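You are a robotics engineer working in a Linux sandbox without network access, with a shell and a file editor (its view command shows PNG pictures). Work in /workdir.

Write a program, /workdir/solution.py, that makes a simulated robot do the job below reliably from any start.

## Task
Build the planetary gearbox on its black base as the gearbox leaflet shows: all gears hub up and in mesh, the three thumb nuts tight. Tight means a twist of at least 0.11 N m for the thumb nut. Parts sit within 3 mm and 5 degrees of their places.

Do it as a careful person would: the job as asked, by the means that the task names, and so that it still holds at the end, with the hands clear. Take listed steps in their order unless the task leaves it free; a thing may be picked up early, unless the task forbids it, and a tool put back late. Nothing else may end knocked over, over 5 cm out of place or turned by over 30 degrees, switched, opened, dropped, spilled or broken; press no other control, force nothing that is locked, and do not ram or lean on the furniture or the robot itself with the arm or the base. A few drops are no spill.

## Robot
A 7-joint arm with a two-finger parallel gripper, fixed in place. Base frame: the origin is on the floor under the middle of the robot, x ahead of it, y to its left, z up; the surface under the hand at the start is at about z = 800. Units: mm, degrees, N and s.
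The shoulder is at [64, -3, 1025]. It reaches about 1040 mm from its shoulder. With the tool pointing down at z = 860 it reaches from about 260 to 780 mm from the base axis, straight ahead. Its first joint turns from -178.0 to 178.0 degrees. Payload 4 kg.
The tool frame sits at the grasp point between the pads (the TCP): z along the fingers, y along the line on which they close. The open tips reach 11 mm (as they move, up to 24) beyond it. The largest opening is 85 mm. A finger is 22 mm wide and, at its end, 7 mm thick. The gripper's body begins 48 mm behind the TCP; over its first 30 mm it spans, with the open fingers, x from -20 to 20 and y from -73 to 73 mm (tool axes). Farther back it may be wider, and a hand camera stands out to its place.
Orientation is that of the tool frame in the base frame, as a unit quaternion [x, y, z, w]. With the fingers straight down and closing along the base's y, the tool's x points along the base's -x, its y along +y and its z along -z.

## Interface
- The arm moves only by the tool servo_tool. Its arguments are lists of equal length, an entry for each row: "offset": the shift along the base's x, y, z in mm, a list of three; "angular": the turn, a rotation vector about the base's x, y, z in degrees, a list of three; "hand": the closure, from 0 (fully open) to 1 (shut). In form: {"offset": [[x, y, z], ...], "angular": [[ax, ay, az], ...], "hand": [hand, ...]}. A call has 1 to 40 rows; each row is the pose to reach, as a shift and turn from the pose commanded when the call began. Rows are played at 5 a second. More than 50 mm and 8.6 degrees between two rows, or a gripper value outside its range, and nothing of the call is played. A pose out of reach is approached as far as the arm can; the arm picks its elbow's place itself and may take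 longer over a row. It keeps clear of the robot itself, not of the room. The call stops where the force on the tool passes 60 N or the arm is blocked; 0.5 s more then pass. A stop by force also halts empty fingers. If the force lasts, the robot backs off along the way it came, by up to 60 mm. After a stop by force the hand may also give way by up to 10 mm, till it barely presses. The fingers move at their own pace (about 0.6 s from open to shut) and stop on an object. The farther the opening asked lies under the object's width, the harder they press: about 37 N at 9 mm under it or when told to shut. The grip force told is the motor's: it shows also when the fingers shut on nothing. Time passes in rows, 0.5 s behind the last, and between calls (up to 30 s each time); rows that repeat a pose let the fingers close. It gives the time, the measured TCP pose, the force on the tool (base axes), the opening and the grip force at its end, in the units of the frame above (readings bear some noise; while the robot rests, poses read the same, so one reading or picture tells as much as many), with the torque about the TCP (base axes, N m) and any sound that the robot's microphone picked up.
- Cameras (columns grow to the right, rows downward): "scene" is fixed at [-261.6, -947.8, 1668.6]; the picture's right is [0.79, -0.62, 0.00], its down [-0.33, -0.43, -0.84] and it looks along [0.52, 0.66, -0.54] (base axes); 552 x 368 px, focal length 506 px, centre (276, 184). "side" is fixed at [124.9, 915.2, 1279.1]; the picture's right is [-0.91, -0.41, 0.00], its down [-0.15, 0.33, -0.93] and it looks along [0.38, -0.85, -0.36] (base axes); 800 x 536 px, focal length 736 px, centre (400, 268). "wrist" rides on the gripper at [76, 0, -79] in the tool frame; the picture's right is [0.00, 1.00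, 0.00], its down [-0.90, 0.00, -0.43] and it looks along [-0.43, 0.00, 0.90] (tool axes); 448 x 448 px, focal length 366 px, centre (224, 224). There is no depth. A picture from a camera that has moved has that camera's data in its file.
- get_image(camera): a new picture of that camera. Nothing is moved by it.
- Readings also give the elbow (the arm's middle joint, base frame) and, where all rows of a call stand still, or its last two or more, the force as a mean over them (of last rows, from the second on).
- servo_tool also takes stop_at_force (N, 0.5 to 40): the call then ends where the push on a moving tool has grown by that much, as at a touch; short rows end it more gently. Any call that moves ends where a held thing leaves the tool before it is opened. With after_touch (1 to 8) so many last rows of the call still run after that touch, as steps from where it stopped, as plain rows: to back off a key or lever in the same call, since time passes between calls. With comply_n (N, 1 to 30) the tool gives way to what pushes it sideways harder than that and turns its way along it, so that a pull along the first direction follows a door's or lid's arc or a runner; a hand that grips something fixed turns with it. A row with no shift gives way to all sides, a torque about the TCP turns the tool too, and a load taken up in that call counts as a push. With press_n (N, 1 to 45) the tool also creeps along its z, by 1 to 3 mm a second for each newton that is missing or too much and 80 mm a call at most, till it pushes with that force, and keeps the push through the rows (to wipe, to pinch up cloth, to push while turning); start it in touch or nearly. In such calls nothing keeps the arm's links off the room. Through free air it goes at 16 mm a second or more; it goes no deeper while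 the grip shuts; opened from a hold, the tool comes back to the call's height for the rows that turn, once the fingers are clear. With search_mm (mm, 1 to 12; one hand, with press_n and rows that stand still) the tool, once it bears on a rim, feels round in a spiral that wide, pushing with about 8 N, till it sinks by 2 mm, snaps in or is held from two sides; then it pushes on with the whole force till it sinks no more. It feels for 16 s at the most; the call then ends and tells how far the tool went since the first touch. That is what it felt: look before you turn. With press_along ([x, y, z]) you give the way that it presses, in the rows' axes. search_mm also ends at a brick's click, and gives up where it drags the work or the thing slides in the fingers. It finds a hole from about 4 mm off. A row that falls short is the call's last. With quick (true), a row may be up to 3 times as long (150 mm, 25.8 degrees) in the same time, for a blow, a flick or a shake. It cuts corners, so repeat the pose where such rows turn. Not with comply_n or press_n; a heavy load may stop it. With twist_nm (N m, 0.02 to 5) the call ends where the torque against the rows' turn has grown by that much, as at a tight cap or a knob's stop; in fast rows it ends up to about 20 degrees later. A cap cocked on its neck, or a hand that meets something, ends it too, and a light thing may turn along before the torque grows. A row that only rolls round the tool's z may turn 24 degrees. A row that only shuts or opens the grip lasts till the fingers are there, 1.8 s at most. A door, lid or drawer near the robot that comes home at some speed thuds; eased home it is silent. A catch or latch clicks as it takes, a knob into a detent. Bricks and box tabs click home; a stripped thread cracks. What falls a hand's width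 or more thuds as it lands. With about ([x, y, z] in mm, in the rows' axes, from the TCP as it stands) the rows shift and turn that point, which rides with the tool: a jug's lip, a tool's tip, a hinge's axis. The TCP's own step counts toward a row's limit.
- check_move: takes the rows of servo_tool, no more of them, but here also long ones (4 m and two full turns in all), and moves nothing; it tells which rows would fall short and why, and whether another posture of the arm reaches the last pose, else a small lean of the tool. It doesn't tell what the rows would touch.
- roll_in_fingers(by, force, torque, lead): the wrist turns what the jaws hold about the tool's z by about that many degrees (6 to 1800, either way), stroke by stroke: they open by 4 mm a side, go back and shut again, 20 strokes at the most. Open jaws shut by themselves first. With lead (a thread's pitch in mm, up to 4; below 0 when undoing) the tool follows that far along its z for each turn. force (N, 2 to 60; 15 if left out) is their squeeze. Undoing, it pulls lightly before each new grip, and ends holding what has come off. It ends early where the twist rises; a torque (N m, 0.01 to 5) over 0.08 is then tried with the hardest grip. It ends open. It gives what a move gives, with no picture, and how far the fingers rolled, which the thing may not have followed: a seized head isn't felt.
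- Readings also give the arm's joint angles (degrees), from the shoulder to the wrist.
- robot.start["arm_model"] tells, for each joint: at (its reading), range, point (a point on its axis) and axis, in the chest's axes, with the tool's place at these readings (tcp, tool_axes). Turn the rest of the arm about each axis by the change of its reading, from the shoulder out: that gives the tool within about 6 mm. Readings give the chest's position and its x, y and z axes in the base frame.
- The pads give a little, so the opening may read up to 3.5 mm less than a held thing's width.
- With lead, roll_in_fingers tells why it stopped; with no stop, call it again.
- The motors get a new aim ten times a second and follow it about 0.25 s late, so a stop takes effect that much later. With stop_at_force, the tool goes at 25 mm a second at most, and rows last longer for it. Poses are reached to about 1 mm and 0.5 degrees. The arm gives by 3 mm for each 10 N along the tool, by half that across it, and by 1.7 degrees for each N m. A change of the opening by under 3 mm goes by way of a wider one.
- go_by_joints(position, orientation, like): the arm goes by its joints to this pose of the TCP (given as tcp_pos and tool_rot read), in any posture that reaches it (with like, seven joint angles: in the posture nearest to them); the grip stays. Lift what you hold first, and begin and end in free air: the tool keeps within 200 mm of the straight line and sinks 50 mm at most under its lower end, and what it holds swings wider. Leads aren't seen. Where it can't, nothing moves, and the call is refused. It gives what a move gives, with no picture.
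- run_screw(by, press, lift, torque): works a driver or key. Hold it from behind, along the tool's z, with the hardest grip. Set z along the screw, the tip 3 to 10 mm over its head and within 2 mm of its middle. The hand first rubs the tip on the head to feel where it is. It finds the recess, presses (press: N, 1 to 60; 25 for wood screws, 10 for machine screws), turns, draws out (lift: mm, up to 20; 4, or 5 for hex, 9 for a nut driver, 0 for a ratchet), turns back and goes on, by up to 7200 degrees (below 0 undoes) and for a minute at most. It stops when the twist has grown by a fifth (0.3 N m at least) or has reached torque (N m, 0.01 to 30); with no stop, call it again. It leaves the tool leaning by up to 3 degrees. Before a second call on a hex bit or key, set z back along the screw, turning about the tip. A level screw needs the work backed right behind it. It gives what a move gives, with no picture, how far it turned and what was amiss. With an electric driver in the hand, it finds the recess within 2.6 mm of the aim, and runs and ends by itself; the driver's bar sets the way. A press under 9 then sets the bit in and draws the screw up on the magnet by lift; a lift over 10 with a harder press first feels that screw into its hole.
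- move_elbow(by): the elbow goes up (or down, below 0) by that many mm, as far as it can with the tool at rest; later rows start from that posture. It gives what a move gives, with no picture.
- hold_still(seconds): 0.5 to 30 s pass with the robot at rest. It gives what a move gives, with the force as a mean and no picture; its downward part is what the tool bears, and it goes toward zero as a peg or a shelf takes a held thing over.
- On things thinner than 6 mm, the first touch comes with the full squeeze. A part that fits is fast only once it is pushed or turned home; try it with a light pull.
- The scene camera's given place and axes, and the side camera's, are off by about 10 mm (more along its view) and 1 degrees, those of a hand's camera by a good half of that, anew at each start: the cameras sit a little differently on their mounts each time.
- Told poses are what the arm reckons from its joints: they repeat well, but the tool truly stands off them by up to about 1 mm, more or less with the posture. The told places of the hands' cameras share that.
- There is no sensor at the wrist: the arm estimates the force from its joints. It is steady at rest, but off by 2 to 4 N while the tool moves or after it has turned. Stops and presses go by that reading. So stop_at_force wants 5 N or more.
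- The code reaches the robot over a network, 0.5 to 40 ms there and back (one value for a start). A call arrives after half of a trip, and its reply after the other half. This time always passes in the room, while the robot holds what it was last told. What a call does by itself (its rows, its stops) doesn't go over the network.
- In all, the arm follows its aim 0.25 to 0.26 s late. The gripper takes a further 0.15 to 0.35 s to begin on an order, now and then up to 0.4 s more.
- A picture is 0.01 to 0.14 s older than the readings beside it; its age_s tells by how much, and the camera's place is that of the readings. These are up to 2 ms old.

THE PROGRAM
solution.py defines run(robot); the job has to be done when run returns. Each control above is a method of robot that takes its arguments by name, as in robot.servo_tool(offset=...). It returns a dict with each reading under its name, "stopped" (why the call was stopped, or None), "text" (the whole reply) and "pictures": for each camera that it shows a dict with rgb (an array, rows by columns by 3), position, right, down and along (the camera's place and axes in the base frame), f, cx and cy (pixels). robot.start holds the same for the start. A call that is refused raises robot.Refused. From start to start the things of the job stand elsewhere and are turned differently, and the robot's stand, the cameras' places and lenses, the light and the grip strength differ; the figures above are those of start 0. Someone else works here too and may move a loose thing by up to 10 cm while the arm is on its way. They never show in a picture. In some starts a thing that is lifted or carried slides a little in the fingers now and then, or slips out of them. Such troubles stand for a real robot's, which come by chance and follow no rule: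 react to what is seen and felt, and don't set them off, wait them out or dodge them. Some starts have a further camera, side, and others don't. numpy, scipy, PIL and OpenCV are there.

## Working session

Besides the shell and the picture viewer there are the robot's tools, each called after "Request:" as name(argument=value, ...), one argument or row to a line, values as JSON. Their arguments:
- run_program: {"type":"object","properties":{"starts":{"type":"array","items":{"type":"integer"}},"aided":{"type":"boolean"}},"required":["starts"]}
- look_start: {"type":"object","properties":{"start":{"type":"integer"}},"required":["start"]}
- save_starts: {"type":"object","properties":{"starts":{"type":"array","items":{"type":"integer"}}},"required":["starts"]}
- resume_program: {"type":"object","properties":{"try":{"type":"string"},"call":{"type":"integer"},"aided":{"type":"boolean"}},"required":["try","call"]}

Start 0 reads:
clock: 0.0
tcp_pos: [316.4, 333.6, 1094.6]
tool_rot: [0.0, 1.0, 0.0, 0.0]
force: [0.0, 0.0, 0.0]
wrist_torque: [0.0, 0.0, 0.0]
gripper_width: 85.2
grip_force: 0.1
joint angles: [53.1, 14.8, 1.1, 80.2, -0.3, 85.0, 128.0]
elbow: [129.1, 82.9, 1432.0]
chest position: [-0.0, 0.1, 1024.9]
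chest axes: [[1.0, 0.0, 0.0], [0.0, 1.0, 0.0], [0.0, 0.0, 1.0]]
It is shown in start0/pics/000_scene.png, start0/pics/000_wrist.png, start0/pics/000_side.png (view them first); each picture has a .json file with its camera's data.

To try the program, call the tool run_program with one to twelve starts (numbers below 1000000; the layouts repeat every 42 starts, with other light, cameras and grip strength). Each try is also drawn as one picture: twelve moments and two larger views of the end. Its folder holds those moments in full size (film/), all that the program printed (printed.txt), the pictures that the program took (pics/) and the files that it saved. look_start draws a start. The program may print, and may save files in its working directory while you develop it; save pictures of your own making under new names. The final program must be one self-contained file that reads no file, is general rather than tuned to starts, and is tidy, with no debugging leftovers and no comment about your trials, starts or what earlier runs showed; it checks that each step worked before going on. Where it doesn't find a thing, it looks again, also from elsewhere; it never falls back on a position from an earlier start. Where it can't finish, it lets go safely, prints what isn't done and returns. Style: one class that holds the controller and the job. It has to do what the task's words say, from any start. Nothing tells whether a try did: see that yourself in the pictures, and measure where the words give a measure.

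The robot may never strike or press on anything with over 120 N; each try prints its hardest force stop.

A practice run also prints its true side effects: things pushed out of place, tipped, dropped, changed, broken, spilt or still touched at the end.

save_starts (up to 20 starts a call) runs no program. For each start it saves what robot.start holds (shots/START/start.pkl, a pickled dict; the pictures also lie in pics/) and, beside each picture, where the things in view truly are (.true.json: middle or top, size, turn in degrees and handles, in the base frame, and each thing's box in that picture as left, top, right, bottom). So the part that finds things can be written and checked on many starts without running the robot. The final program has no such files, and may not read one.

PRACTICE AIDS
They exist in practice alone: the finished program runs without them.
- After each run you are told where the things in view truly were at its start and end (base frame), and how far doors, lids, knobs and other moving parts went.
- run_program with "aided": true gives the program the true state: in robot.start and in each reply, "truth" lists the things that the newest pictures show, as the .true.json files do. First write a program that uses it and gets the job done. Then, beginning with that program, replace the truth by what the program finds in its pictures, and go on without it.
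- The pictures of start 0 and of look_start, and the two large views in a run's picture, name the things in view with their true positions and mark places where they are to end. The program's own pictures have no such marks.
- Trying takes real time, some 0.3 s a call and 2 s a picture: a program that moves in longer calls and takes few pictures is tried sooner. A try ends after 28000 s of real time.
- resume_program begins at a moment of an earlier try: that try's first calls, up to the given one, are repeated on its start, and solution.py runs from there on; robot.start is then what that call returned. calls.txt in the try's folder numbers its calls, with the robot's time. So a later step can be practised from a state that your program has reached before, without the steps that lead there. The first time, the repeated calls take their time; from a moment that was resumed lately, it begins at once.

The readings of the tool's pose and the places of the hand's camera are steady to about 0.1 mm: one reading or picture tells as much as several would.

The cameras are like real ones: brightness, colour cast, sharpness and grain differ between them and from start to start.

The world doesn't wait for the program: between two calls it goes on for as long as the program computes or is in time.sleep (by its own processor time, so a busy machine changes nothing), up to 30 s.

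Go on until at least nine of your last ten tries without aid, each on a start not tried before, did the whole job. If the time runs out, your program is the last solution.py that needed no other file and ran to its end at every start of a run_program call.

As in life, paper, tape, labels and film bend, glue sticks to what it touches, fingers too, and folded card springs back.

```bash
cd /workdir && ls -laR . | head -50 && cat start0/pics/*.json && nproc && free -g && python3 -c "import cv2, scipy, numpy; print(cv2.__version__, scipy.__version__, numpy.__version__)"; pip list 2>/dev/null
```

```text
.:
total 16
drwxr-xr-x  4 agent agent 4096 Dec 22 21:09 .
drwxr-xr-x 22 root  root  4096 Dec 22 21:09 ..
drwxr-xr-x  2 agent agent 4096 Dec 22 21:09 pics
drwxr-xr-x  3 agent agent 4096 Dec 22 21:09 start0

./pics:
total 8
drwxr-xr-x 2 agent agent 4096 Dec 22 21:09 .
drwxr-xr-x 4 agent agent 4096 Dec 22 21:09 ..

./start0:
total 12
drwxr-xr-x 3 agent agent 4096 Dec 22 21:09 .
drwxr-xr-x 4 agent agent 4096 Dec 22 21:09 ..
drwxr-xr-x 2 agent agent 4096 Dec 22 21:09 pics

./start0/pics:
total 1172
drwxr-xr-x 2 agent agent   4096 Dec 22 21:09 .
drwxr-xr-x 3 agent agent   4096 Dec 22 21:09 ..
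-rw-r--r-- 1 agent agent    197 Jan  1  1970 000_scene.json
-rw-r--r-- 1 agent agent 346587 Jan  1  1970 000_scene.png
-rw-r--r-- 1 agent agent    197 Jan  1  1970 000_side.json
-rw-r--r-- 1 agent agent 543384 Jan  1  1970 000_side.png
-rw-r--r-- 1 agent agent    194 Jan  1  1970 000_wrist.json
-rw-r--r-- 1 agent agent 283124 Jan  1  1970 000_wrist.png
{"position": [-261.6, -947.8, 1668.6], "right": [0.7879, -0.6158, 0.0], "down": [-0.3339, -0.4272, -0.8402], "along": [0.5174, 0.662, -0.5422], "f": 505.5, "cx": 276.0, "cy": 184.0, "age_s": 0.113}{"position": [124.9, 915.2, 1279.1], "right": [-0.9133, -0.4073, 0.0], "down": [-0.1475, 0.3307, -0.9322], "along": [0.3797, -0.8513, -0.3621], "f": 736.3, "cx": 400.0, "cy": 268.0, "age_s": 0.095}{"position": [240.0, 333.9, 1173.0], "right": [0.0003, 1.0, -0.0008], "down": [0.9031, 0.0001, 0.4294], "along": [0.4294, -0.0009, -0.9031], "f": 365.5, "cx": 224.0, "cy": 224.0, "age_s": 0.103}2
               total        used        free      shared  buff/cache   available
Mem:               3           0           3           0           0           3
Swap:              0           0           0
4.12.0 1.16.1 2.3.5
```

View /workdir/start0/pics/000_scene.png

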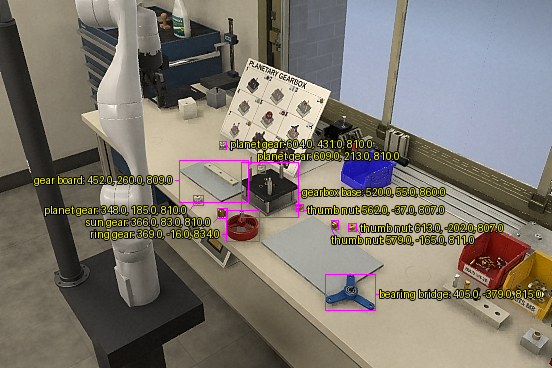

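View /workdir/start0/pics/000_wrist.png

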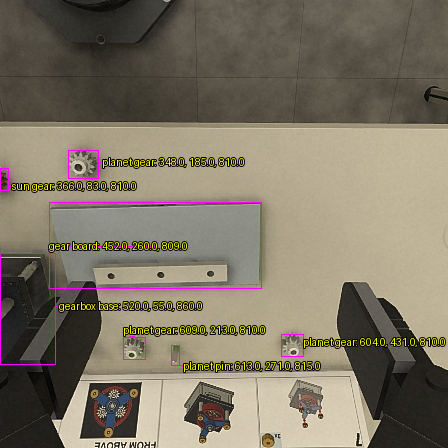

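View /workdir/start0/pics/000_side.png

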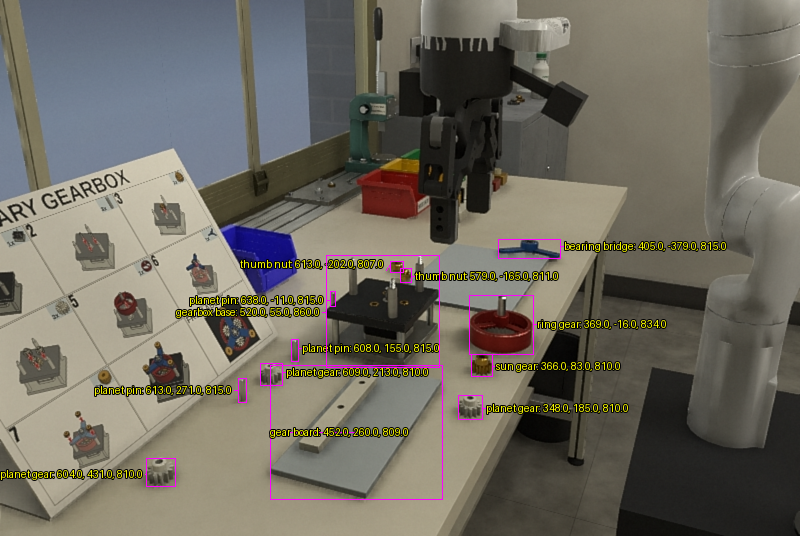

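Request:
save_starts(
  starts=[0,1,2,3,4,5,6,7,8,9,10,11,12,13,14,15,16,17,18,19],
)

```text
shots/0: start.pkl, pics/000_scene.true.json, pics/000_wrist.true.json, pics/000_side.true.json
shots/1: start.pkl, pics/000_scene.true.json, pics/000_wrist.true.json, pics/000_side.true.json
shots/2: start.pkl, pics/000_scene.true.json, pics/000_wrist.true.json, pics/000_side.true.json
shots/3: start.pkl, pics/000_scene.true.json, pics/000_wrist.true.json, pics/000_side.true.json
shots/4: start.pkl, pics/000_scene.true.json, pics/000_wrist.true.json, pics/000_side.true.json
shots/5: start.pkl, pics/000_scene.true.json, pics/000_wrist.true.json, pics/000_side.true.json
shots/6: start.pkl, pics/000_scene.true.json, pics/000_wrist.true.json, pics/000_side.true.json
shots/7: start.pkl, pics/000_scene.true.json, pics/000_wrist.true.json, pics/000_side.true.json
shots/8: start.pkl, pics/000_scene.true.json, pics/000_wrist.true.json, pics/000_side.true.json
shots/9: start.pkl, pics/000_scene.true.json, pics/000_wrist.true.json, pics/000_side.true.json
shots/10: start.pkl, pics/000_scene.true.json, pics/000_wrist.true.json, pics/000_side.true.json
shots/11: start.pkl, pics/000_scene.true.json, pics/000_wrist.true.json, pics/000_side.true.json
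shots/12: start.pkl, pics/000_scene.true.json, pics/000_wrist.true.json, pics/000_side.true.json
shots/13: start.pkl, pics/000_scene.true.json, pics/000_wrist.true.json, pics/000_side.true.json
shots/14: start.pkl, pics/000_scene.true.json, pics/000_wrist.true.json, pics/000_side.true.json
shots/15: start.pkl, pics/000_scene.true.json, pics/000_wrist.true.json, pics/000_side.true.json
shots/16: start.pkl, pics/000_scene.true.json, pics/000_wrist.true.json, pics/000_side.true.json
shots/17: start.pkl, pics/000_scene.true.json, pics/000_wrist.true.json, pics/000_side.true.json
shots/18: start.pkl, pics/000_scene.true.json, pics/000_wrist.true.json, pics/000_side.true.json
shots/19: start.pkl, pics/000_scene.true.json, pics/000_wrist.true.json, pics/000_side.true.json
```

```bash
cd /workdir && ls shots/0 shots/0/pics && cat shots/0/pics/000_side.true.json && python3 -c "
import pickle
s=pickle.load(open('shots/0/start.pkl','rb'))
for k,v in s.items():
    if k=='pictures':
        for c,p in v.items(): print(c,{a:(b if a!='rgb' else b.shape) for a,b in p.items()})
    else: print(k,v)
"
```

```text
shots/0:
pics
start.pkl

shots/0/pics:
000_scene.json
000_scene.png
000_scene.true.json
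000_side.json
000_side.png
000_side.true.json
000_wrist.json
000_wrist.png
000_wrist.true.json
{"time_s": 0.0, "things": [{"name": "planet pin", "centre": [613.0, 271.0, 815.0], "size": [8.0, 8.0, 30.0], "yaw": 111.0, "tilt": 0, "foot_top_z": [800.0, 830.0], "box": [238, 378, 246, 402]}, {"name": "planet gear", "centre": [348.0, 185.0, 810.0], "size": [27.0, 27.0, 20.0], "yaw": 53.0, "tilt": 0, "foot_top_z": [800.0, 820.0], "box": [458, 395, 482, 419]}, {"name": "planet pin", "centre": [608.0, 155.0, 815.0], "size": [8.0, 8.0, 30.0], "yaw": -41.0, "tilt": 0, "foot_top_z": [800.0, 830.0], "box": [291, 339, 298, 361]}, {"name": "planet gear", "centre": [604.0, 431.0, 810.0], "size": [27.0, 27.0, 20.0], "yaw": 43.0, "tilt": 0, "foot_top_z": [800.0, 820.0], "box": [146, 458, 175, 486]}, {"name": "planet pin", "centre": [638.0, -11.0, 815.0], "size": [8.0, 8.0, 30.0], "yaw": -40.0, "tilt": 0, "foot_top_z": [800.0, 830.0], "box": [330, 291, 335, 306]}, {"name": "planet gear", "centre": [609.0, 213.0, 810.0], "size": [27.0, 27.0, 20.0], "yaw": -77.0, "tilt": 0, "foot_top_z": [800.0, 820.0], "box": [260, 363, 282, 385]}, {"name": "sun gear", "centre": [366.0, 83.0, 810.0], "size": [27.0, 27.0, 21.0], "yaw": 170.0, "tilt": 0, "foot_top_z": [800.0, 821.0], "box": [471, 354, 492, 376]}, {"name": "ring gear", "centre": [369.0, -16.0, 834.0], "size": [90.0, 89.0, 68.0], "yaw": -81.0, "tilt": 0, "foot_top_z": [800.0, 868.0], "box": [469, 295, 533, 354]}, {"name": "bearing bridge", "centre": [405.0, -379.0, 815.0], "size": [114.0, 101.0, 18.0], "yaw": 73.0, "tilt": 5, "foot_top_z": [800.0, 831.0], "box": [498, 239, 560, 258]}, {"name": "thumb nut", "centre": [613.0, -202.0, 807.0], "size": [22.0, 22.0, 15.0], "yaw": 119.0, "tilt": 0, "foot_top_z": [800.0, 815.0], "box": [390, 261, 403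, 272]}, {"name": "thumb nut", "centre": [562.0, -37.0, 807.0], "size": [22.0, 22.0, 15.0], "yaw": 79.0, "tilt": 0, "foot_top_z": [800.0, 815.0]}, {"name": "thumb nut", "centre": [579.0, -165.0, 811.0], "size": [22.0, 22.0, 15.0], "yaw": -86.0, "tilt": 90, "foot_top_z": [797.0, 824.0], "box": [400, 268, 411, 282]}, {"name": "gear board", "centre": [452.0, 260.0, 809.0], "size": [240.0, 110.0, 18.0], "yaw": -88.0, "tilt": 0, "foot_top_z": [800.0, 818.0], "box": [270, 365, 442, 499]}, {"name": "gearbox base", "centre": [520.0, 55.0, 860.0], "size": [128.0, 118.0, 120.0], "yaw": -90.0, "tilt": 0, "foot_top_z": [800.0, 920.0], "box": [326, 255, 439, 367]}]}stopped None
text clock: 0.0
tcp_pos: [316.4, 333.6, 1094.6]
tool_rot: [0.0, 1.0, 0.0, 0.0]
force: [0.0, 0.0, 0.0]
wrist_torque: [0.0, 0.0, 0.0]
gripper_width: 85.2
grip_force: 0.1
joint angles: [53.1, 14.8, 1.1, 80.2, -0.3, 85.0, 128.0]
elbow: [129.1, 82.9, 1432.0]
chest position: [-0.0, 0.1, 1024.9]
chest axes: [[1.0, 0.0, 0.0], [0.0, 1.0, 0.0], [0.0, 0.0, 1.0]]
clock 0.0
tcp_pos [316.4, 333.6, 1094.6]
tool_rot [0.0, 1.0, 0.0, 0.0]
force [0.0, 0.0, 0.0]
wrist_torque [0.0, 0.0, 0.0]
gripper_width 85.2
grip_force 0.1
joint angles [53.1, 14.8, 1.1, 80.2, -0.3, 85.0, 128.0]
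elbow [129.1, 82.9, 1432.0]
chest position [-0.0, 0.1, 1024.9]
chest axes [[1.0, 0.0, 0.0], [0.0, 1.0, 0.0], [0.0, 0.0, 1.0]]
scene {'position': array([-261.6, -947.8, 1668.6]), 'right': array([ 0.7879, -0.6158,  0.    ]), 'down': array([-0.3339, -0.4272, -0.8402]), 'along': array([ 0.5174,  0.662 , -0.5422]), 'f': 505.5, 'cx': 276.0, 'cy': 184.0, 'age_s': 0.113, 'rgb': (368, 552, 3)}
wrist {'position': array([ 240. ,  333.9, 1173. ]), 'right': array([ 3.e-04,  1.e+00, -8.e-04]), 'down': array([9.031e-01, 1.000e-04, 4.294e-01]), 'along': array([ 4.294e-01, -9.000e-04, -9.031e-01]), 'f': 365.5, 'cx': 224.0, 'cy': 224.0, 'age_s': 0.103, 'rgb': (448, 448, 3)}
side {'position': array([ 124.9,  915.2, 1279.1]), 'right': array([-0.9133, -0.4073,  0.    ]), 'down': array([-0.1475,  0.3307, -0.9322]), 'along': array([ 0.3797, -0.8513, -0.3621]), 'f': 736.3, 'cx': 400.0, 'cy': 268.0, 'age_s': 0.095, 'rgb': (536, 800, 3)}
arm_model {'at': [53.07, 14.81, 1.09, 80.2, -0.27, 85.02, 127.98], 'range': [[-175.0, 175.0], [-126.0, 126.0], [-175.0, 175.0], [2.0, 145.0], [-175.0, 175.0], [-117.0, 117.0], [-175.0, 175.0]], 'point': [[60.0, 0.0, -128.4], [64.3, -3.2, 0.0], [101.7, 35.9, 203.4], [129.0, 82.8, 406.8], [251.8, 250.3, 388.6], [316.7, 333.6, 379.3], [316.5, 333.6, 211.9]], 'axis': [[0.0, 0.0, 1.0], [-0.7994, 0.6009, 0.0], [-0.1536, -0.2043, -0.9668], [-0.7881, 0.6155, -0.0049], [-0.6135, -0.7849, 0.0872], [-0.7879, 0.6158, -0.0001], [0.0001, 0.0003, 1.0]], 'slides': [False, False, False, False, False, False, False], 'tcp': [316.5, 333.6, 69.8], 'tool_axes': [[-1.0, 0.0006, 0.0001], [0.0006, 1.0, -0.0003], [-0.0001, -0.0003, -1.0]]}
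```

Request:
save_starts(
  starts=[20,21,22,23,24,25,26,27,28,29,30,31,32,33,34,35,36,37,38,39],
)

```text
shots/20: start.pkl, pics/000_scene.true.json, pics/000_wrist.true.json, pics/000_side.true.json
shots/21: start.pkl, pics/000_scene.true.json, pics/000_wrist.true.json, pics/000_side.true.json
shots/22: start.pkl, pics/000_scene.true.json, pics/000_wrist.true.json, pics/000_side.true.json
shots/23: start.pkl, pics/000_scene.true.json, pics/000_wrist.true.json, pics/000_side.true.json
shots/24: start.pkl, pics/000_scene.true.json, pics/000_wrist.true.json, pics/000_side.true.json
shots/25: start.pkl, pics/000_scene.true.json, pics/000_wrist.true.json, pics/000_side.true.json
shots/26: start.pkl, pics/000_scene.true.json, pics/000_wrist.true.json, pics/000_side.true.json
shots/27: start.pkl, pics/000_scene.true.json, pics/000_wrist.true.json, pics/000_side.true.json
shots/28: start.pkl, pics/000_scene.true.json, pics/000_wrist.true.json, pics/000_side.true.json
shots/29: start.pkl, pics/000_scene.true.json, pics/000_wrist.true.json, pics/000_side.true.json
shots/30: start.pkl, pics/000_scene.true.json, pics/000_wrist.true.json, pics/000_side.true.json
shots/31: start.pkl, pics/000_scene.true.json, pics/000_wrist.true.json, pics/000_side.true.json
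shots/32: start.pkl, pics/000_scene.true.json, pics/000_wrist.true.json, pics/000_side.true.json
shots/33: start.pkl, pics/000_scene.true.json, pics/000_wrist.true.json, pics/000_side.true.json
shots/34: start.pkl, pics/000_scene.true.json, pics/000_wrist.true.json, pics/000_side.true.json
shots/35: start.pkl, pics/000_scene.true.json, pics/000_wrist.true.json, pics/000_side.true.json
shots/36: start.pkl, pics/000_scene.true.json, pics/000_wrist.true.json, pics/000_side.true.json
shots/37: start.pkl, pics/000_scene.true.json, pics/000_wrist.true.json, pics/000_side.true.json
shots/38: start.pkl, pics/000_scene.true.json, pics/000_wrist.true.json, pics/000_side.true.json
shots/39: start.pkl, pics/000_scene.true.json, pics/000_wrist.true.json, pics/000_side.true.json
```

Request:
save_starts(
  starts=[40,41,42,43,44,45],
)

```text
shots/40: start.pkl, pics/000_scene.true.json, pics/000_wrist.true.json, pics/000_side.true.json
shots/41: start.pkl, pics/000_scene.true.json, pics/000_wrist.true.json, pics/000_side.true.json
shots/42: start.pkl, pics/000_scene.true.json, pics/000_wrist.true.json, pics/000_side.true.json
shots/43: start.pkl, pics/000_scene.true.json, pics/000_wrist.true.json, pics/000_side.true.json
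shots/44: start.pkl, pics/000_scene.true.json, pics/000_wrist.true.json, pics/000_side.true.json
shots/45: start.pkl, pics/000_scene.true.json, pics/000_wrist.true.json, pics/000_side.true.json
```

```bash
cd /workdir && mkdir -p dev && cat > dev/common.py <<'E'
import pickle, json, glob, numpy as np
def truth(s):
    out=[]
    for f in sorted(glob.glob(f'/workdir/shots/{s}/pics/*.true.json')):
        for t in json.load(open(f))['things']:
            if not any(o['name']==t['name'] and o['centre']==t['centre'] for o in out): out.append(t)
    return out
def start(s): return pickle.load(open(f'/workdir/shots/{s}/start.pkl','rb'))
E
cd dev && python3 -c "
from common import *
for s in range(46):
    T=truth(s); S=start(s)
    print(s,len(T),list(S['pictures']),S['tcp_pos'],S['chest position'],S['arm_model']['point'][0],[ (t['centre'],t['yaw']) for t in T if t['name']=='gearbox base'])
import collections
d=collections.defaultdict(list)
for s in range(42):
    for t in truth(s): d[t['name']].append(t)
for k,v in d.items():
    c=np.array([t['centre'] for t in v])
    print(k,len(v),c.min(0),c.max(0),collections.Counter((t['tilt'],tuple(t['size']),t['centre'][2]) for t in v))
"
```

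```text
0 14 ['scene', 'wrist', 'side'] [316.4, 333.6, 1094.6] [-0.0, 0.1, 1024.9] [60.0, 0.0, -128.4] [([520.0, 55.0, 860.0], -90.0)]
1 15 ['scene', 'wrist', 'side'] [436.9, 155.1, 1116.0] [0.0, -0.1, 1024.8] [60.0, 0.0, -128.4] [([520.0, 205.0, 860.0], -90.0)]
2 12 ['scene', 'wrist', 'side'] [277.3, -254.9, 1169.7] [0.2, 0.2, 1024.9] [60.0, 0.0, -128.4] []
3 16 ['scene', 'wrist', 'side'] [457.6, -41.0, 1116.0] [-0.1, 0.1, 1024.7] [60.0, 0.0, -128.4] [([520.0, 5.0, 860.0], -90.0)]
4 13 ['scene', 'wrist', 'side'] [390.4, -242.6, 1151.4] [0.0, -0.0, 1024.9] [60.0, 0.0, -128.4] []
5 15 ['scene', 'wrist', 'side'] [251.0, 385.9, 1069.2] [0.0, 0.0, 1024.8] [60.0, 0.0, -128.4] [([370.0, 355.0, 860.0], -90.0)]
6 15 ['scene', 'wrist', 'side'] [458.7, -23.9, 1120.2] [0.0, 0.3, 1024.7] [60.0, 0.0, -128.4] [([670.0, 5.0, 860.0], -90.0)]
7 14 ['scene', 'wrist', 'side'] [368.0, 77.6, 1156.2] [-0.1, -0.1, 1024.7] [60.0, 0.0, -128.4] [([570.0, 55.0, 860.0], -90.0)]
8 15 ['scene', 'wrist', 'side'] [438.4, 69.3, 1106.5] [-0.1, 0.1, 1024.7] [60.0, 0.0, -128.4] [([620.0, 55.0, 860.0], -90.0)]
9 14 ['scene', 'wrist', 'side'] [361.1, -106.4, 1153.2] [0.1, -0.0, 1024.8] [60.0, 0.0, -128.4] [([520.0, 105.0, 860.0], -90.0)]
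10 14 ['scene', 'wrist', 'side'] [376.4, -3.5, 1177.0] [0.1, 0.1, 1024.8] [60.0, 0.0, -128.4] [([520.0, -95.0, 860.0], -90.0)]
11 14 ['scene', 'wrist', 'side'] [264.9, 267.1, 1149.0] [0.1, 0.1, 1024.7] [60.0, 0.0, -128.4] [([505.0, 230.0, 860.0], -45.0)]
12 15 ['scene', 'wrist', 'side'] [457.1, 51.5, 1081.3] [0.0, -0.0, 1024.8] [60.0, 0.0, -128.4] [([620.0, 5.0, 860.0], -90.0)]
13 14 ['scene', 'wrist', 'side'] [366.2, 87.7, 1139.3] [-0.1, 0.0, 1024.8] [60.0, 0.0, -128.4] [([570.0, 5.0, 860.0], -90.0)]
14 14 ['scene', 'wrist', 'side'] [374.6, 38.5, 1163.9] [-0.2, -0.0, 1024.8] [60.0, 0.0, -128.4] [([570.0, 105.0, 860.0], -90.0)]
15 14 ['scene', 'wrist', 'side'] [433.6, -85.8, 1158.4] [0.1, -0.2, 1024.7] [60.0, 0.0, -128.4] [([620.0, 55.0, 860.0], -90.0)]
16 13 ['scene', 'wrist', 'side'] [318.0, 332.2, 1091.3] [0.0, -0.0, 1024.8] [60.0, 0.0, -128.4] []
17 15 ['scene', 'wrist', 'side'] [502.6, 207.4, 1102.0] [0.0, 0.0, 1024.8] [60.0, 0.0, -128.4] [([570.0, 55.0, 860.0], -90.0)]
18 14 ['scene', 'wrist', 'side'] [421.0, -184.9, 1138.3] [-0.1, -0.0, 1024.8] [60.0, 0.0, -128.4] [([407.0, -399.0, 860.0], -135.0)]
19 14 ['scene', 'wrist', 'side'] [376.0, -4.7, 1172.4] [0.1, 0.1, 1024.7] [60.0, 0.0, -128.4] [([620.0, -95.0, 860.0], -90.0)]
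20 15 ['scene', 'wrist', 'side'] [459.7, -7.8, 1111.0] [0.0, 0.1, 1024.7] [60.0, 0.0, -128.4] [([620.0, 5.0, 860.0], -90.0)]
21 12 ['scene', 'wrist', 'side'] [375.5, 23.1, 1154.6] [-0.0, 0.1, 1024.9] [60.0, 0.0, -128.4] [([570.0, 55.0, 860.0], -90.0)]
22 14 ['scene', 'wrist', 'side'] [374.4, 30.4, 1158.8] [0.0, -0.2, 1024.7] [60.0, 0.0, -128.4] [([520.0, 5.0, 860.0], -90.0)]
23 12 ['scene', 'wrist', 'side'] [173.5, 334.0, 1138.3] [0.2, -0.1, 1024.8] [60.0, 0.0, -128.4] []
24 14 ['scene', 'wrist', 'side'] [375.2, -33.6, 1155.5] [-0.0, 0.0, 1024.6] [60.0, 0.0, -128.4] [([620.0, 105.0, 860.0], -90.0)]
25 14 ['scene', 'wrist', 'side'] [386.2, -249.6, 1156.1] [-0.2, -0.1, 1025.0] [60.0, 0.0, -128.4] [([620.0, -95.0, 860.0], -90.0)]
26 13 ['scene', 'wrist', 'side'] [398.6, 242.8, 1151.8] [-0.0, 0.0, 1024.8] [60.0, 0.0, -128.4] []
27 15 ['scene', 'wrist', 'side'] [370.6, 64.7, 1152.1] [0.1, -0.0, 1024.7] [60.0, 0.0, -128.4] [([520.0, 105.0, 860.0], -90.0)]
28 13 ['scene', 'wrist', 'side'] [353.8, -128.5, 1156.2] [-0.0, 0.1, 1024.9] [60.0, 0.0, -128.4] [([620.0, 5.0, 860.0], -90.0)]
29 13 ['scene', 'wrist', 'side'] [375.8, -28.3, 1134.4] [-0.0, 0.1, 1024.8] [60.0, 0.0, -128.4] [([620.0, -45.0, 860.0], -90.0)]
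30 14 ['scene', 'wrist', 'side'] [351.5, 135.7, 1154.1] [-0.1, 0.1, 1024.7] [60.0, 0.0, -128.4] [([520.0, 55.0, 860.0], -90.0)]
31 13 ['scene', 'wrist', 'side'] [453.7, 299.5, 1073.6] [0.2, -0.0, 1024.9] [60.0, 0.0, -128.4] []
32 14 ['scene', 'wrist', 'side'] [337.3, -272.8, 1082.8] [0.0, 0.1, 1024.8] [60.0, 0.0, -128.4] [([570.0, -45.0, 860.0], -90.0)]
33 13 ['scene', 'wrist', 'side'] [364.6, -93.6, 1176.1] [-0.0, 0.0, 1024.8] [60.0, 0.0, -128.4] []
34 14 ['scene', 'wrist', 'side'] [334.3, -172.8, 1176.9] [0.0, 0.1, 1024.9] [60.0, 0.0, -128.4] [([336.0, -400.0, 860.0], -135.0)]
35 14 ['scene', 'wrist', 'side'] [433.1, 154.8, 1120.1] [0.2, 0.0, 1024.8] [60.0, 0.0, -128.4] [([620.0, 5.0, 860.0], -90.0)]
36 14 ['scene', 'wrist', 'side'] [375.4, -32.1, 1129.0] [-0.1, -0.2, 1024.7] [60.0, 0.0, -128.4] [([620.0, 105.0, 860.0], -90.0)]
37 14 ['scene', 'wrist', 'side'] [132.7, 351.7, 1148.5] [-0.1, -0.2, 1024.8] [60.0, 0.0, -128.4] [([399.0, 477.0, 860.0], -45.0)]
38 15 ['scene', 'wrist', 'side'] [370.6, 66.5, 1139.4] [-0.0, 0.0, 1024.8] [60.0, 0.0, -128.4] [([520.0, 55.0, 860.0], -90.0)]
39 13 ['scene', 'wrist', 'side'] [412.5, -202.5, 1162.2] [0.1, 0.1, 1024.9] [60.0, 0.0, -128.4] []
40 12 ['scene', 'wrist', 'side'] [257.0, 274.0, 1162.3] [0.2, 0.0, 1024.7] [60.0, 0.0, -128.4] []
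41 14 ['scene', 'wrist', 'side'] [437.1, -142.9, 1136.4] [0.0, -0.0, 1024.9] [60.0, 0.0, -128.4] [([520.0, 5.0, 860.0], -90.0)]
42 13 ['scene', 'wrist', 'side'] [400.3, -226.1, 1140.8] [-0.0, 0.1, 1024.7] [60.0, 0.0, -128.4] [([520.0, 55.0, 860.0], -90.0)]
43 14 ['scene', 'wrist', 'side'] [385.1, 251.9, 1140.1] [0.1, -0.1, 1024.8] [60.0, 0.0, -128.4] [([520.0, 205.0, 860.0], -90.0)]
44 13 ['scene', 'wrist', 'side'] [426.4, -172.1, 1130.3] [0.1, 0.0, 1025.0] [60.0, 0.0, -128.4] [([670.0, -95.0, 860.0], -90.0)]
45 14 ['scene', 'wrist', 'side'] [406.5, -214.9, 1116.2] [0.1, 0.1, 1024.8] [60.0, 0.0, -128.4] [([520.0, 5.0, 860.0], -90.0)]
planet pin 125 [ 159. -312.  804.] [794. 669. 823.] Counter({(0, (8.0, 8.0, 30.0), 815.0): 103, (0, (8.0, 8.0, 30.0), 823.0): 21, (90, (8.0, 8.0, 30.0), 804.0): 1})
planet gear 126 [  84. -382.  810.] [754. 725. 818.] Counter({(0, (27.0, 27.0, 20.0), 810.0): 98, (0, (27.0, 27.0, 20.0), 818.0): 17, (20, (27.0, 27.0, 20.0), 814.0): 2, (25, (27.0, 27.0, 20.0), 815.0): 2, (31, (27.0, 27.0, 20.0), 815.0): 1, (27, (27.0, 27.0, 20.0), 815.0): 1, (28, (27.0, 27.0, 20.0), 815.0): 1, (34, (27.0, 27.0, 20.0), 816.0): 1, (30, (27.0, 27.0, 20.0), 815.0): 1, (26, (27.0, 27.0, 20.0), 815.0): 1, (36, (27.0, 27.0, 20.0), 816.0): 1})
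sun gear 42 [  90. -475.  810.] [752. 572. 818.] Counter({(0, (27.0, 27.0, 21.0), 810.0): 33, (28, (27.0, 27.0, 21.0), 815.0): 4, (0, (27.0, 27.0, 21.0), 818.0): 4, (20, (27.0, 27.0, 21.0), 814.0): 1})
ring gear 42 [  92. -534.  834.] [801. 280. 842.] Counter({(0, (90.0, 89.0, 68.0), 842.0): 17, (0, (90.0, 89.0, 68.0), 834.0): 11, (7, (90.0, 89.0, 68.0), 839.0): 6, (6, (90.0, 89.0, 68.0), 839.0): 3, (8, (90.0, 89.0, 68.0), 840.0): 2, (9, (90.0, 89.0, 68.0), 838.0): 1, (9, (90.0, 89.0, 68.0), 841.0): 1, (10, (90.0, 89.0, 68.0), 841.0): 1})
bearing bridge 42 [  15. -695.  809.] [733. 182. 817.] Counter({(0, (114.0, 101.0, 18.0), 817.0): 24, (7, (114.0, 101.0, 18.0), 815.0): 4, (8, (114.0, 101.0, 18.0), 816.0): 3, (7, (114.0, 101.0, 18.0), 814.0): 2, (5, (114.0, 101.0, 18.0), 815.0): 1, (10, (114.0, 101.0, 18.0), 817.0): 1, (7, (114.0, 101.0, 18.0), 813.0): 1, (5, (114.0, 101.0, 18.0), 813.0): 1, (8, (114.0, 101.0, 18.0), 815.0): 1, (6, (114.0, 101.0, 18.0), 812.0): 1, (7, (114.0, 101.0, 18.0), 817.0): 1, (8, (114.0, 101.0, 18.0), 813.0): 1, (0, (114.0, 101.0, 18.0), 809.0): 1})
thumb nut 126 [ 137. -581.  807.] [857. 401. 815.] Counter({(0, (22.0, 22.0, 15.0), 807.0): 79, (0, (22.0, 22.0, 15.0), 815.0): 37, (90, (22.0, 22.0, 15.0), 811.0): 6, (48, (22.0, 22.0, 15.0), 810.0): 1, (180, (22.0, 22.0, 15.0), 807.0): 1, (15, (22.0, 22.0, 15.0), 809.0): 1, (46, (22.0, 22.0, 15.0), 810.0): 1})
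gear board 25 [ 218. -223.  809.] [639. 616. 809.] Counter({(0, (240.0, 110.0, 18.0), 809.0): 25})
gearbox base 33 [ 336. -400.  860.] [670. 477. 860.] Counter({(0, (128.0, 118.0, 120.0), 860.0): 33})
ring board 20 [ 324. -344.  804.] [630. 109. 804.] Counter({(0, (270.0, 190.0, 8.0), 804.0): 20})
gearbox leaflet 2 [758. 207. 933.] [822. 285. 933.] Counter({(0, (420.0, 193.0, 265.0), 933.0): 2})
```

```bash
cd /workdir/dev && python3 -c "
from common import *
import cv2
for part,rng in enumerate([range(0,12),range(12,24)]):
    ims=[]
    for s in rng:
        im=start(s)['pictures']['scene']['rgb'][:,:,::-1].copy()
        im=cv2.resize(im,(552,368))
        cv2.putText(im,str(s),(5,25),0,0.9,(0,255,255),2)
        ims.append(im)
    cv2.imwrite(f'/tmp/m{part}.png',np.vstack([np.hstack(ims[i*3:i*3+3]) for i in range(4)]))
for s in range(46):
    S=start(s);print(s,[(c,p['rgb'].shape[:2],p['f']) for c,p in S['pictures'].items()],S['tool_rot'])
"
```

```text
0 [('scene', (368, 552), 505.5), ('wrist', (448, 448), 365.5), ('side', (536, 800), 736.3)] [0.0, 1.0, 0.0, 0.0]
1 [('scene', (368, 552), 505.5), ('wrist', (448, 448), 365.5), ('side', (536, 800), 736.3)] [0.0, 1.0, 0.0, 0.0]
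2 [('scene', (368, 552), 505.5), ('wrist', (448, 448), 365.5), ('side', (536, 800), 660.2)] [-0.001, 1.0, 0.0, -0.001]
3 [('scene', (368, 552), 448.6), ('wrist', (448, 448), 365.5), ('side', (536, 800), 736.3)] [0.002, 1.0, 0.001, 0.0]
4 [('scene', (368, 552), 453.4), ('wrist', (448, 448), 365.5), ('side', (536, 800), 736.3)] [0.0, 1.0, 0.0, -0.001]
5 [('scene', (368, 552), 505.5), ('wrist', (448, 448), 365.5), ('side', (536, 800), 736.3)] [-0.001, 1.0, 0.002, 0.001]
6 [('scene', (368, 552), 505.5), ('wrist', (448, 448), 365.5), ('side', (536, 800), 736.3)] [0.0, 1.0, 0.0, -0.001]
7 [('scene', (368, 552), 505.5), ('wrist', (448, 448), 365.5), ('side', (536, 800), 736.3)] [0.0, 1.0, 0.0, 0.0]
8 [('scene', (368, 552), 505.5), ('wrist', (448, 448), 365.5), ('side', (536, 800), 736.3)] [0.001, 1.0, 0.0, 0.0]
9 [('scene', (368, 552), 491.2), ('wrist', (448, 448), 365.5), ('side', (536, 800), 736.3)] [0.0, 1.0, 0.0, 0.0]
10 [('scene', (368, 552), 454.8), ('wrist', (448, 448), 365.5), ('side', (536, 800), 736.3)] [0.0, 1.0, 0.0, 0.001]
11 [('scene', (368, 552), 420.8), ('wrist', (448, 448), 365.5), ('side', (536, 800), 736.3)] [0.0, 1.0, 0.0, -0.001]
12 [('scene', (368, 552), 459.6), ('wrist', (448, 448), 365.5), ('side', (536, 800), 736.3)] [0.0, 1.0, 0.0, 0.0]
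13 [('scene', (368, 552), 436.3), ('wrist', (448, 448), 365.5), ('side', (536, 800), 736.3)] [0.001, 1.0, 0.001, 0.0]
14 [('scene', (368, 552), 505.5), ('wrist', (448, 448), 365.5), ('side', (536, 800), 736.3)] [0.0, 1.0, 0.0, 0.0]
15 [('scene', (368, 552), 505.5), ('wrist', (448, 448), 365.5), ('side', (536, 800), 668.0)] [0.001, 1.0, 0.0, 0.0]
16 [('scene', (368, 552), 468.5), ('wrist', (448, 448), 365.5), ('side', (536, 800), 682.7)] [0.0, 1.0, 0.0, 0.0]
17 [('scene', (368, 552), 505.5), ('wrist', (448, 448), 365.5), ('side', (536, 800), 736.3)] [0.0, 1.0, 0.0, 0.0]
18 [('scene', (368, 552), 495.2), ('wrist', (448, 448), 365.5), ('side', (536, 800), 614.5)] [0.0, 1.0, 0.0, 0.0]
19 [('scene', (368, 552), 425.6), ('wrist', (448, 448), 365.5), ('side', (536, 800), 672.9)] [0.002, 1.0, 0.001, -0.001]
20 [('scene', (368, 552), 499.4), ('wrist', (448, 448), 365.5), ('side', (536, 800), 703.2)] [-0.001, 1.0, 0.0, 0.0]
21 [('scene', (368, 552), 505.5), ('wrist', (448, 448), 365.5), ('side', (536, 800), 736.3)] [-0.001, 1.0, -0.001, 0.0]
22 [('scene', (368, 552), 475.2), ('wrist', (448, 448), 365.5), ('side', (536, 800), 736.3)] [0.0, 1.0, 0.0, -0.002]
23 [('scene', (368, 552), 444.0), ('wrist', (448, 448), 365.5), ('side', (536, 800), 736.3)] [0.0, 1.0, 0.0, 0.0]
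24 [('scene', (368, 552), 416.7), ('wrist', (448, 448), 365.5), ('side', (536, 800), 736.3)] [0.001, 1.0, 0.001, 0.001]
25 [('scene', (368, 552), 505.5), ('wrist', (448, 448), 365.5), ('side', (536, 800), 705.2)] [0.0, 1.0, -0.001, 0.0]
26 [('scene', (368, 552), 505.5), ('wrist', (448, 448), 365.5), ('side', (536, 800), 736.3)] [-0.001, 1.0, 0.001, 0.0]
27 [('scene', (368, 552), 505.5), ('wrist', (448, 448), 365.5), ('side', (536, 800), 736.3)] [0.0, 1.0, -0.001, 0.0]
28 [('scene', (368, 552), 447.9), ('wrist', (448, 448), 365.5), ('side', (536, 800), 730.7)] [0.001, 1.0, 0.0, 0.0]
29 [('scene', (368, 552), 505.5), ('wrist', (448, 448), 365.5), ('side', (536, 800), 691.7)] [-0.001, 1.0, 0.0, 0.001]
30 [('scene', (368, 552), 505.5), ('wrist', (448, 448), 365.5), ('side', (536, 800), 736.3)] [0.001, 1.0, -0.001, 0.001]
31 [('scene', (368, 552), 443.1), ('wrist', (448, 448), 365.5), ('side', (536, 800), 736.3)] [0.001, 1.0, 0.001, 0.001]
32 [('scene', (368, 552), 431.2), ('wrist', (448, 448), 365.5), ('side', (536, 800), 736.3)] [0.0, 1.0, 0.0, 0.0]
33 [('scene', (368, 552), 452.6), ('wrist', (448, 448), 365.5), ('side', (536, 800), 736.3)] [0.0, 1.0, 0.0, 0.001]
34 [('scene', (368, 552), 482.4), ('wrist', (448, 448), 365.5), ('side', (536, 800), 734.7)] [0.0, 1.0, 0.0, 0.0]
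35 [('scene', (368, 552), 505.5), ('wrist', (448, 448), 365.5), ('side', (536, 800), 656.1)] [0.0, 1.0, 0.0, 0.0]
36 [('scene', (368, 552), 478.4), ('wrist', (448, 448), 365.5), ('side', (536, 800), 736.3)] [-0.001, 1.0, -0.001, 0.0]
37 [('scene', (368, 552), 505.5), ('wrist', (448, 448), 365.5), ('side', (536, 800), 710.7)] [0.0, 1.0, 0.0, 0.0]
38 [('scene', (368, 552), 505.5), ('wrist', (448, 448), 365.5), ('side', (536, 800), 736.3)] [0.0, 1.0, 0.0, 0.001]
39 [('scene', (368, 552), 505.5), ('wrist', (448, 448), 365.5), ('side', (536, 800), 736.3)] [0.001, 1.0, 0.0, 0.0]
40 [('scene', (368, 552), 453.1), ('wrist', (448, 448), 365.5), ('side', (536, 800), 625.4)] [0.0, 1.0, 0.001, 0.0]
41 [('scene', (368, 552), 428.4), ('wrist', (448, 448), 365.5), ('side', (536, 800), 736.3)] [0.0, 1.0, 0.0, 0.0]
42 [('scene', (368, 552), 505.5), ('wrist', (448, 448), 365.5), ('side', (536, 800), 736.3)] [0.0, 1.0, 0.0, 0.0]
43 [('scene', (368, 552), 505.5), ('wrist', (448, 448), 365.5), ('side', (536, 800), 726.7)] [0.0, 1.0, 0.002, 0.0]
44 [('scene', (368, 552), 505.5), ('wrist', (448, 448), 365.5), ('side', (536, 800), 736.3)] [0.001, 1.0, 0.0, 0.0]
45 [('scene', (368, 552), 505.5), ('wrist', (448, 448), 365.5), ('side', (536, 800), 619.8)] [0.0, 1.0, 0.0, 0.0]
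```

View /tmp/m0.png

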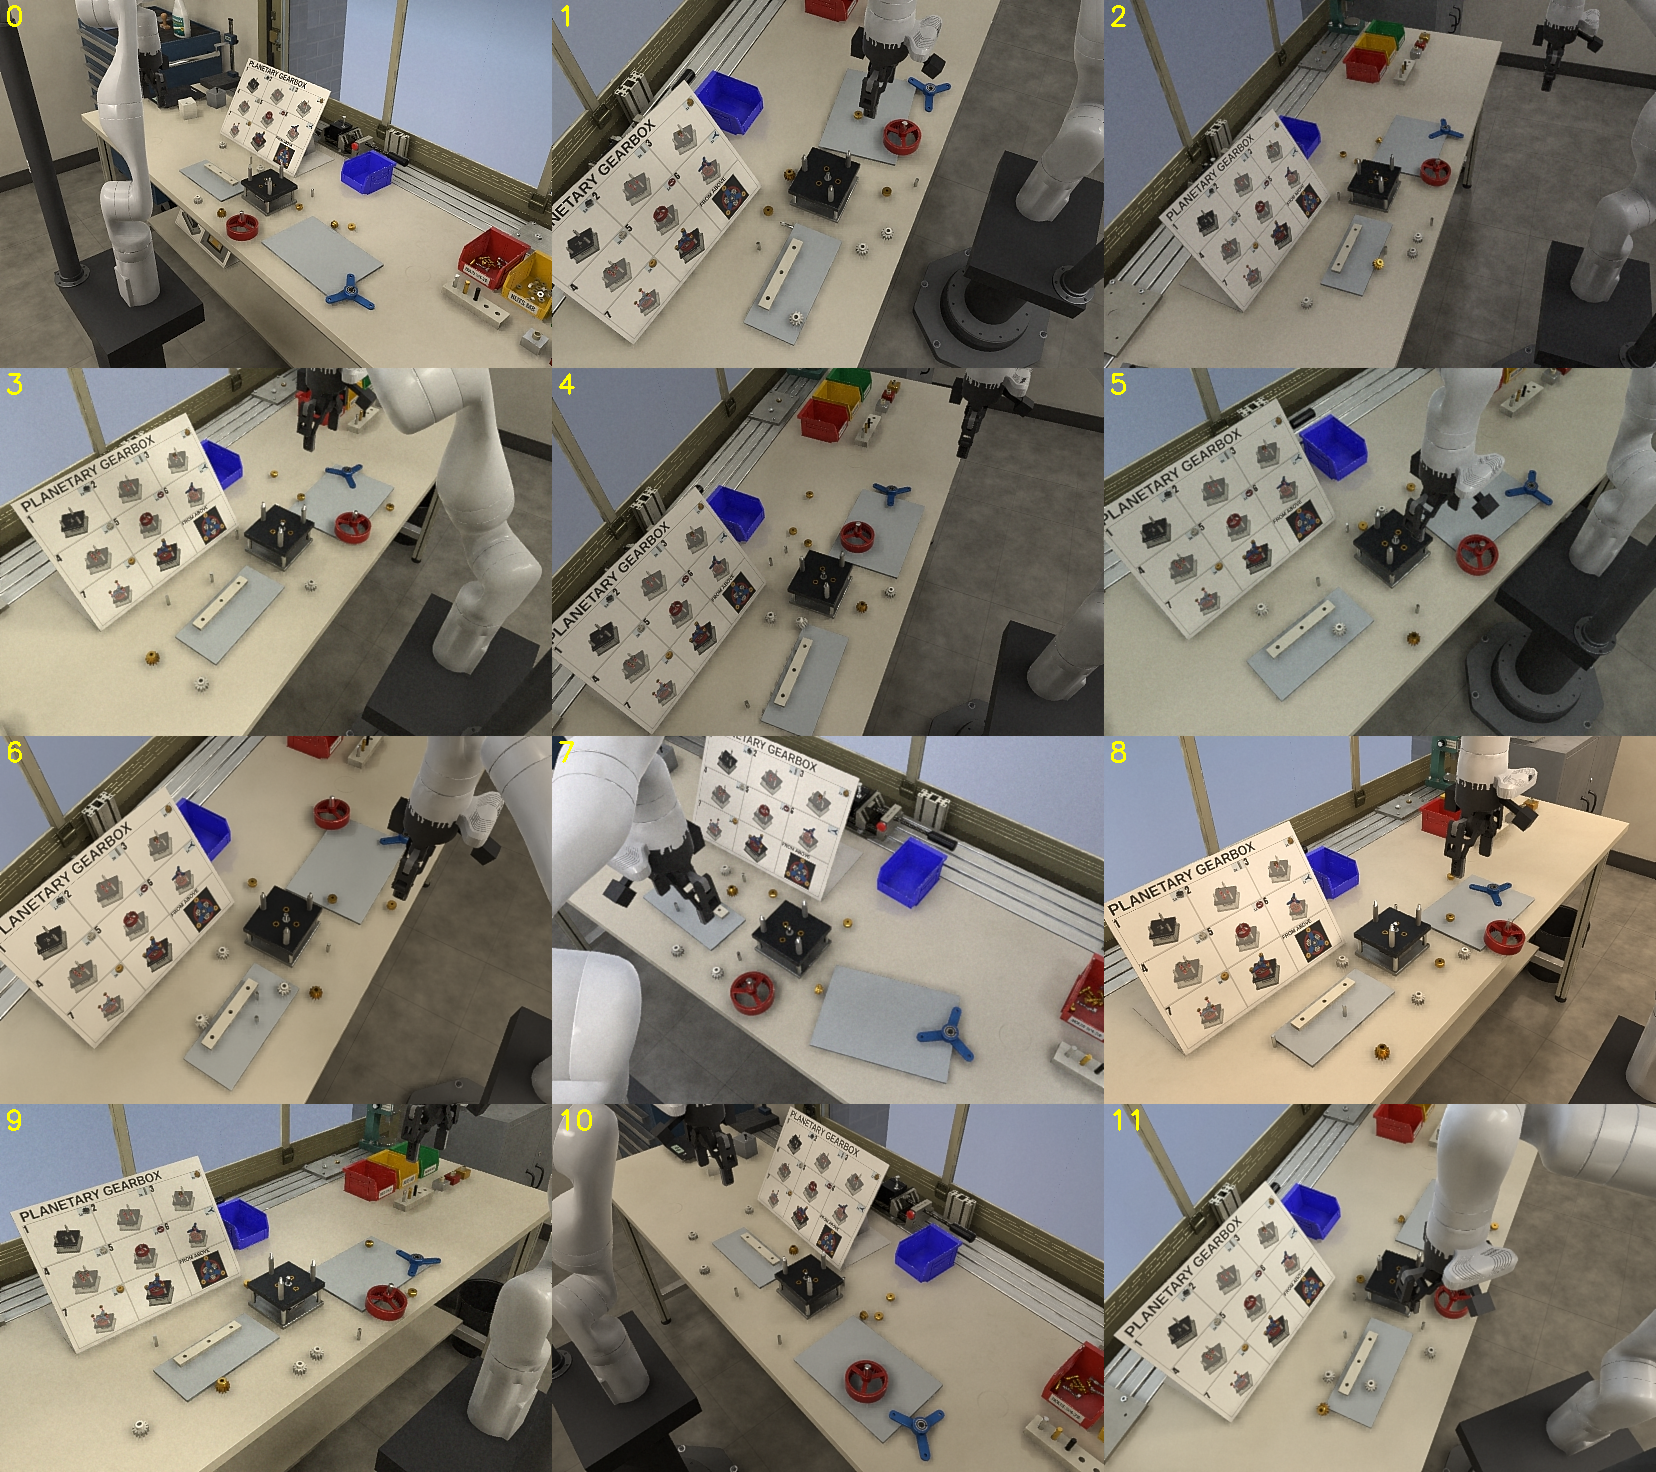

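```bash
cd /workdir && cat > dev/lib0.py <<'E'
import numpy as np, time, pickle
from scipy.spatial.transform import Rotation as Rot
DOWN=Rot.from_quat([0,1,0,0])
CAM=np.array([76.,0,-79]); ALONG=np.array([-0.43,0,0.903])
def Rz(a): return Rot.from_euler('z',a,degrees=True)
def Ry(a): return Rot.from_euler('y',a,degrees=True)
def Rx(a): return Rot.from_euler('x',a,degrees=True)
class A:
    def __init__(s,robot):
        s.r=robot; s.last=robot.start
        s.p=np.array(s.last['tcp_pos'],float); s.R=Rot.from_quat(s.last['tool_rot']); s.h=0.
    def move(s,p=None,R=None,h=None,v=45,w=8,hold=0,**kw):
        p=s.p if p is None else np.array(p,float); R=s.R if R is None else R
        if h is not None: s.h=h
        d=p-s.p; a=(R*s.R.inv()).as_rotvec(degrees=True)
        n=max(1,int(np.ceil(max(np.linalg.norm(d)/v,np.linalg.norm(a)/w))))
        if n+hold>40:
            s.move(s.p+d/2,Rot.from_rotvec(a/2,degrees=True)*s.R,v=v,w=w,**kw)
            return s.move(p,R,v=v,w=w,hold=hold,**kw)
        t=[(i+1)/n for i in range(n)]+[1]*hold
        s.last=s.r.servo_tool(offset=[list(map(float,d*x)) for x in t],angular=[list(map(float,a*x)) for x in t],hand=[float(s.h)]*len(t),**kw)
        if s.last['stopped'] or 'press_n' in kw: s.sync()
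        else: s.p=p; s.R=R
        return s.last
    def sync(s):
        s.p=np.array(s.last['tcp_pos'],float); s.R=Rot.from_quat(s.last['tool_rot'])
    def look(s,target,R,dist):
        p=np.array(target,float)-R.apply(ALONG*dist+CAM)
        return s.move(p,R)
E
cat > solution.py <<'E'
import sys,os,time
sys.path.insert(0,'/workdir/dev')
E
cat dev/lib0.py >> solution.py
cat >> solution.py <<'E'
def run(robot):
    print(os.getcwd(), os.listdir('.'), os.path.exists('/workdir/dev'), os.cpu_count())
    print([x for x in dir(robot) if not x.startswith('_')])
    a=A(robot)
    R=Ry(-28.5)*DOWN
    c=np.array([722,285,933.]); up=np.array([0.59,0,0.81])
    t=time.time()
    r=a.look(c,R,400); print(r['text'],r.keys(),list(r['pictures']),time.time()-t)
    print(r['truth'])
    t=time.time();r=robot.get_image(camera='wrist'); print(r['text'],r.keys(),time.time()-t)
    for u in (85,-5,-100):
        for y in (135,0,-135):
            a.look(c+up*u+[0,y,0],R,190); robot.get_image(camera='wrist')
    a.look(c,R,400)
    a.look([520,55,860],Ry(25)*DOWN,250); robot.get_image(camera='wrist')
    a.look([520,55,870],DOWN,200); r=robot.get_image(camera='wrist')
    print(r['truth'])
    a.look([369,-16,830],DOWN,200); r=robot.get_image(camera='wrist')
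E
```

```text
(no output)
```

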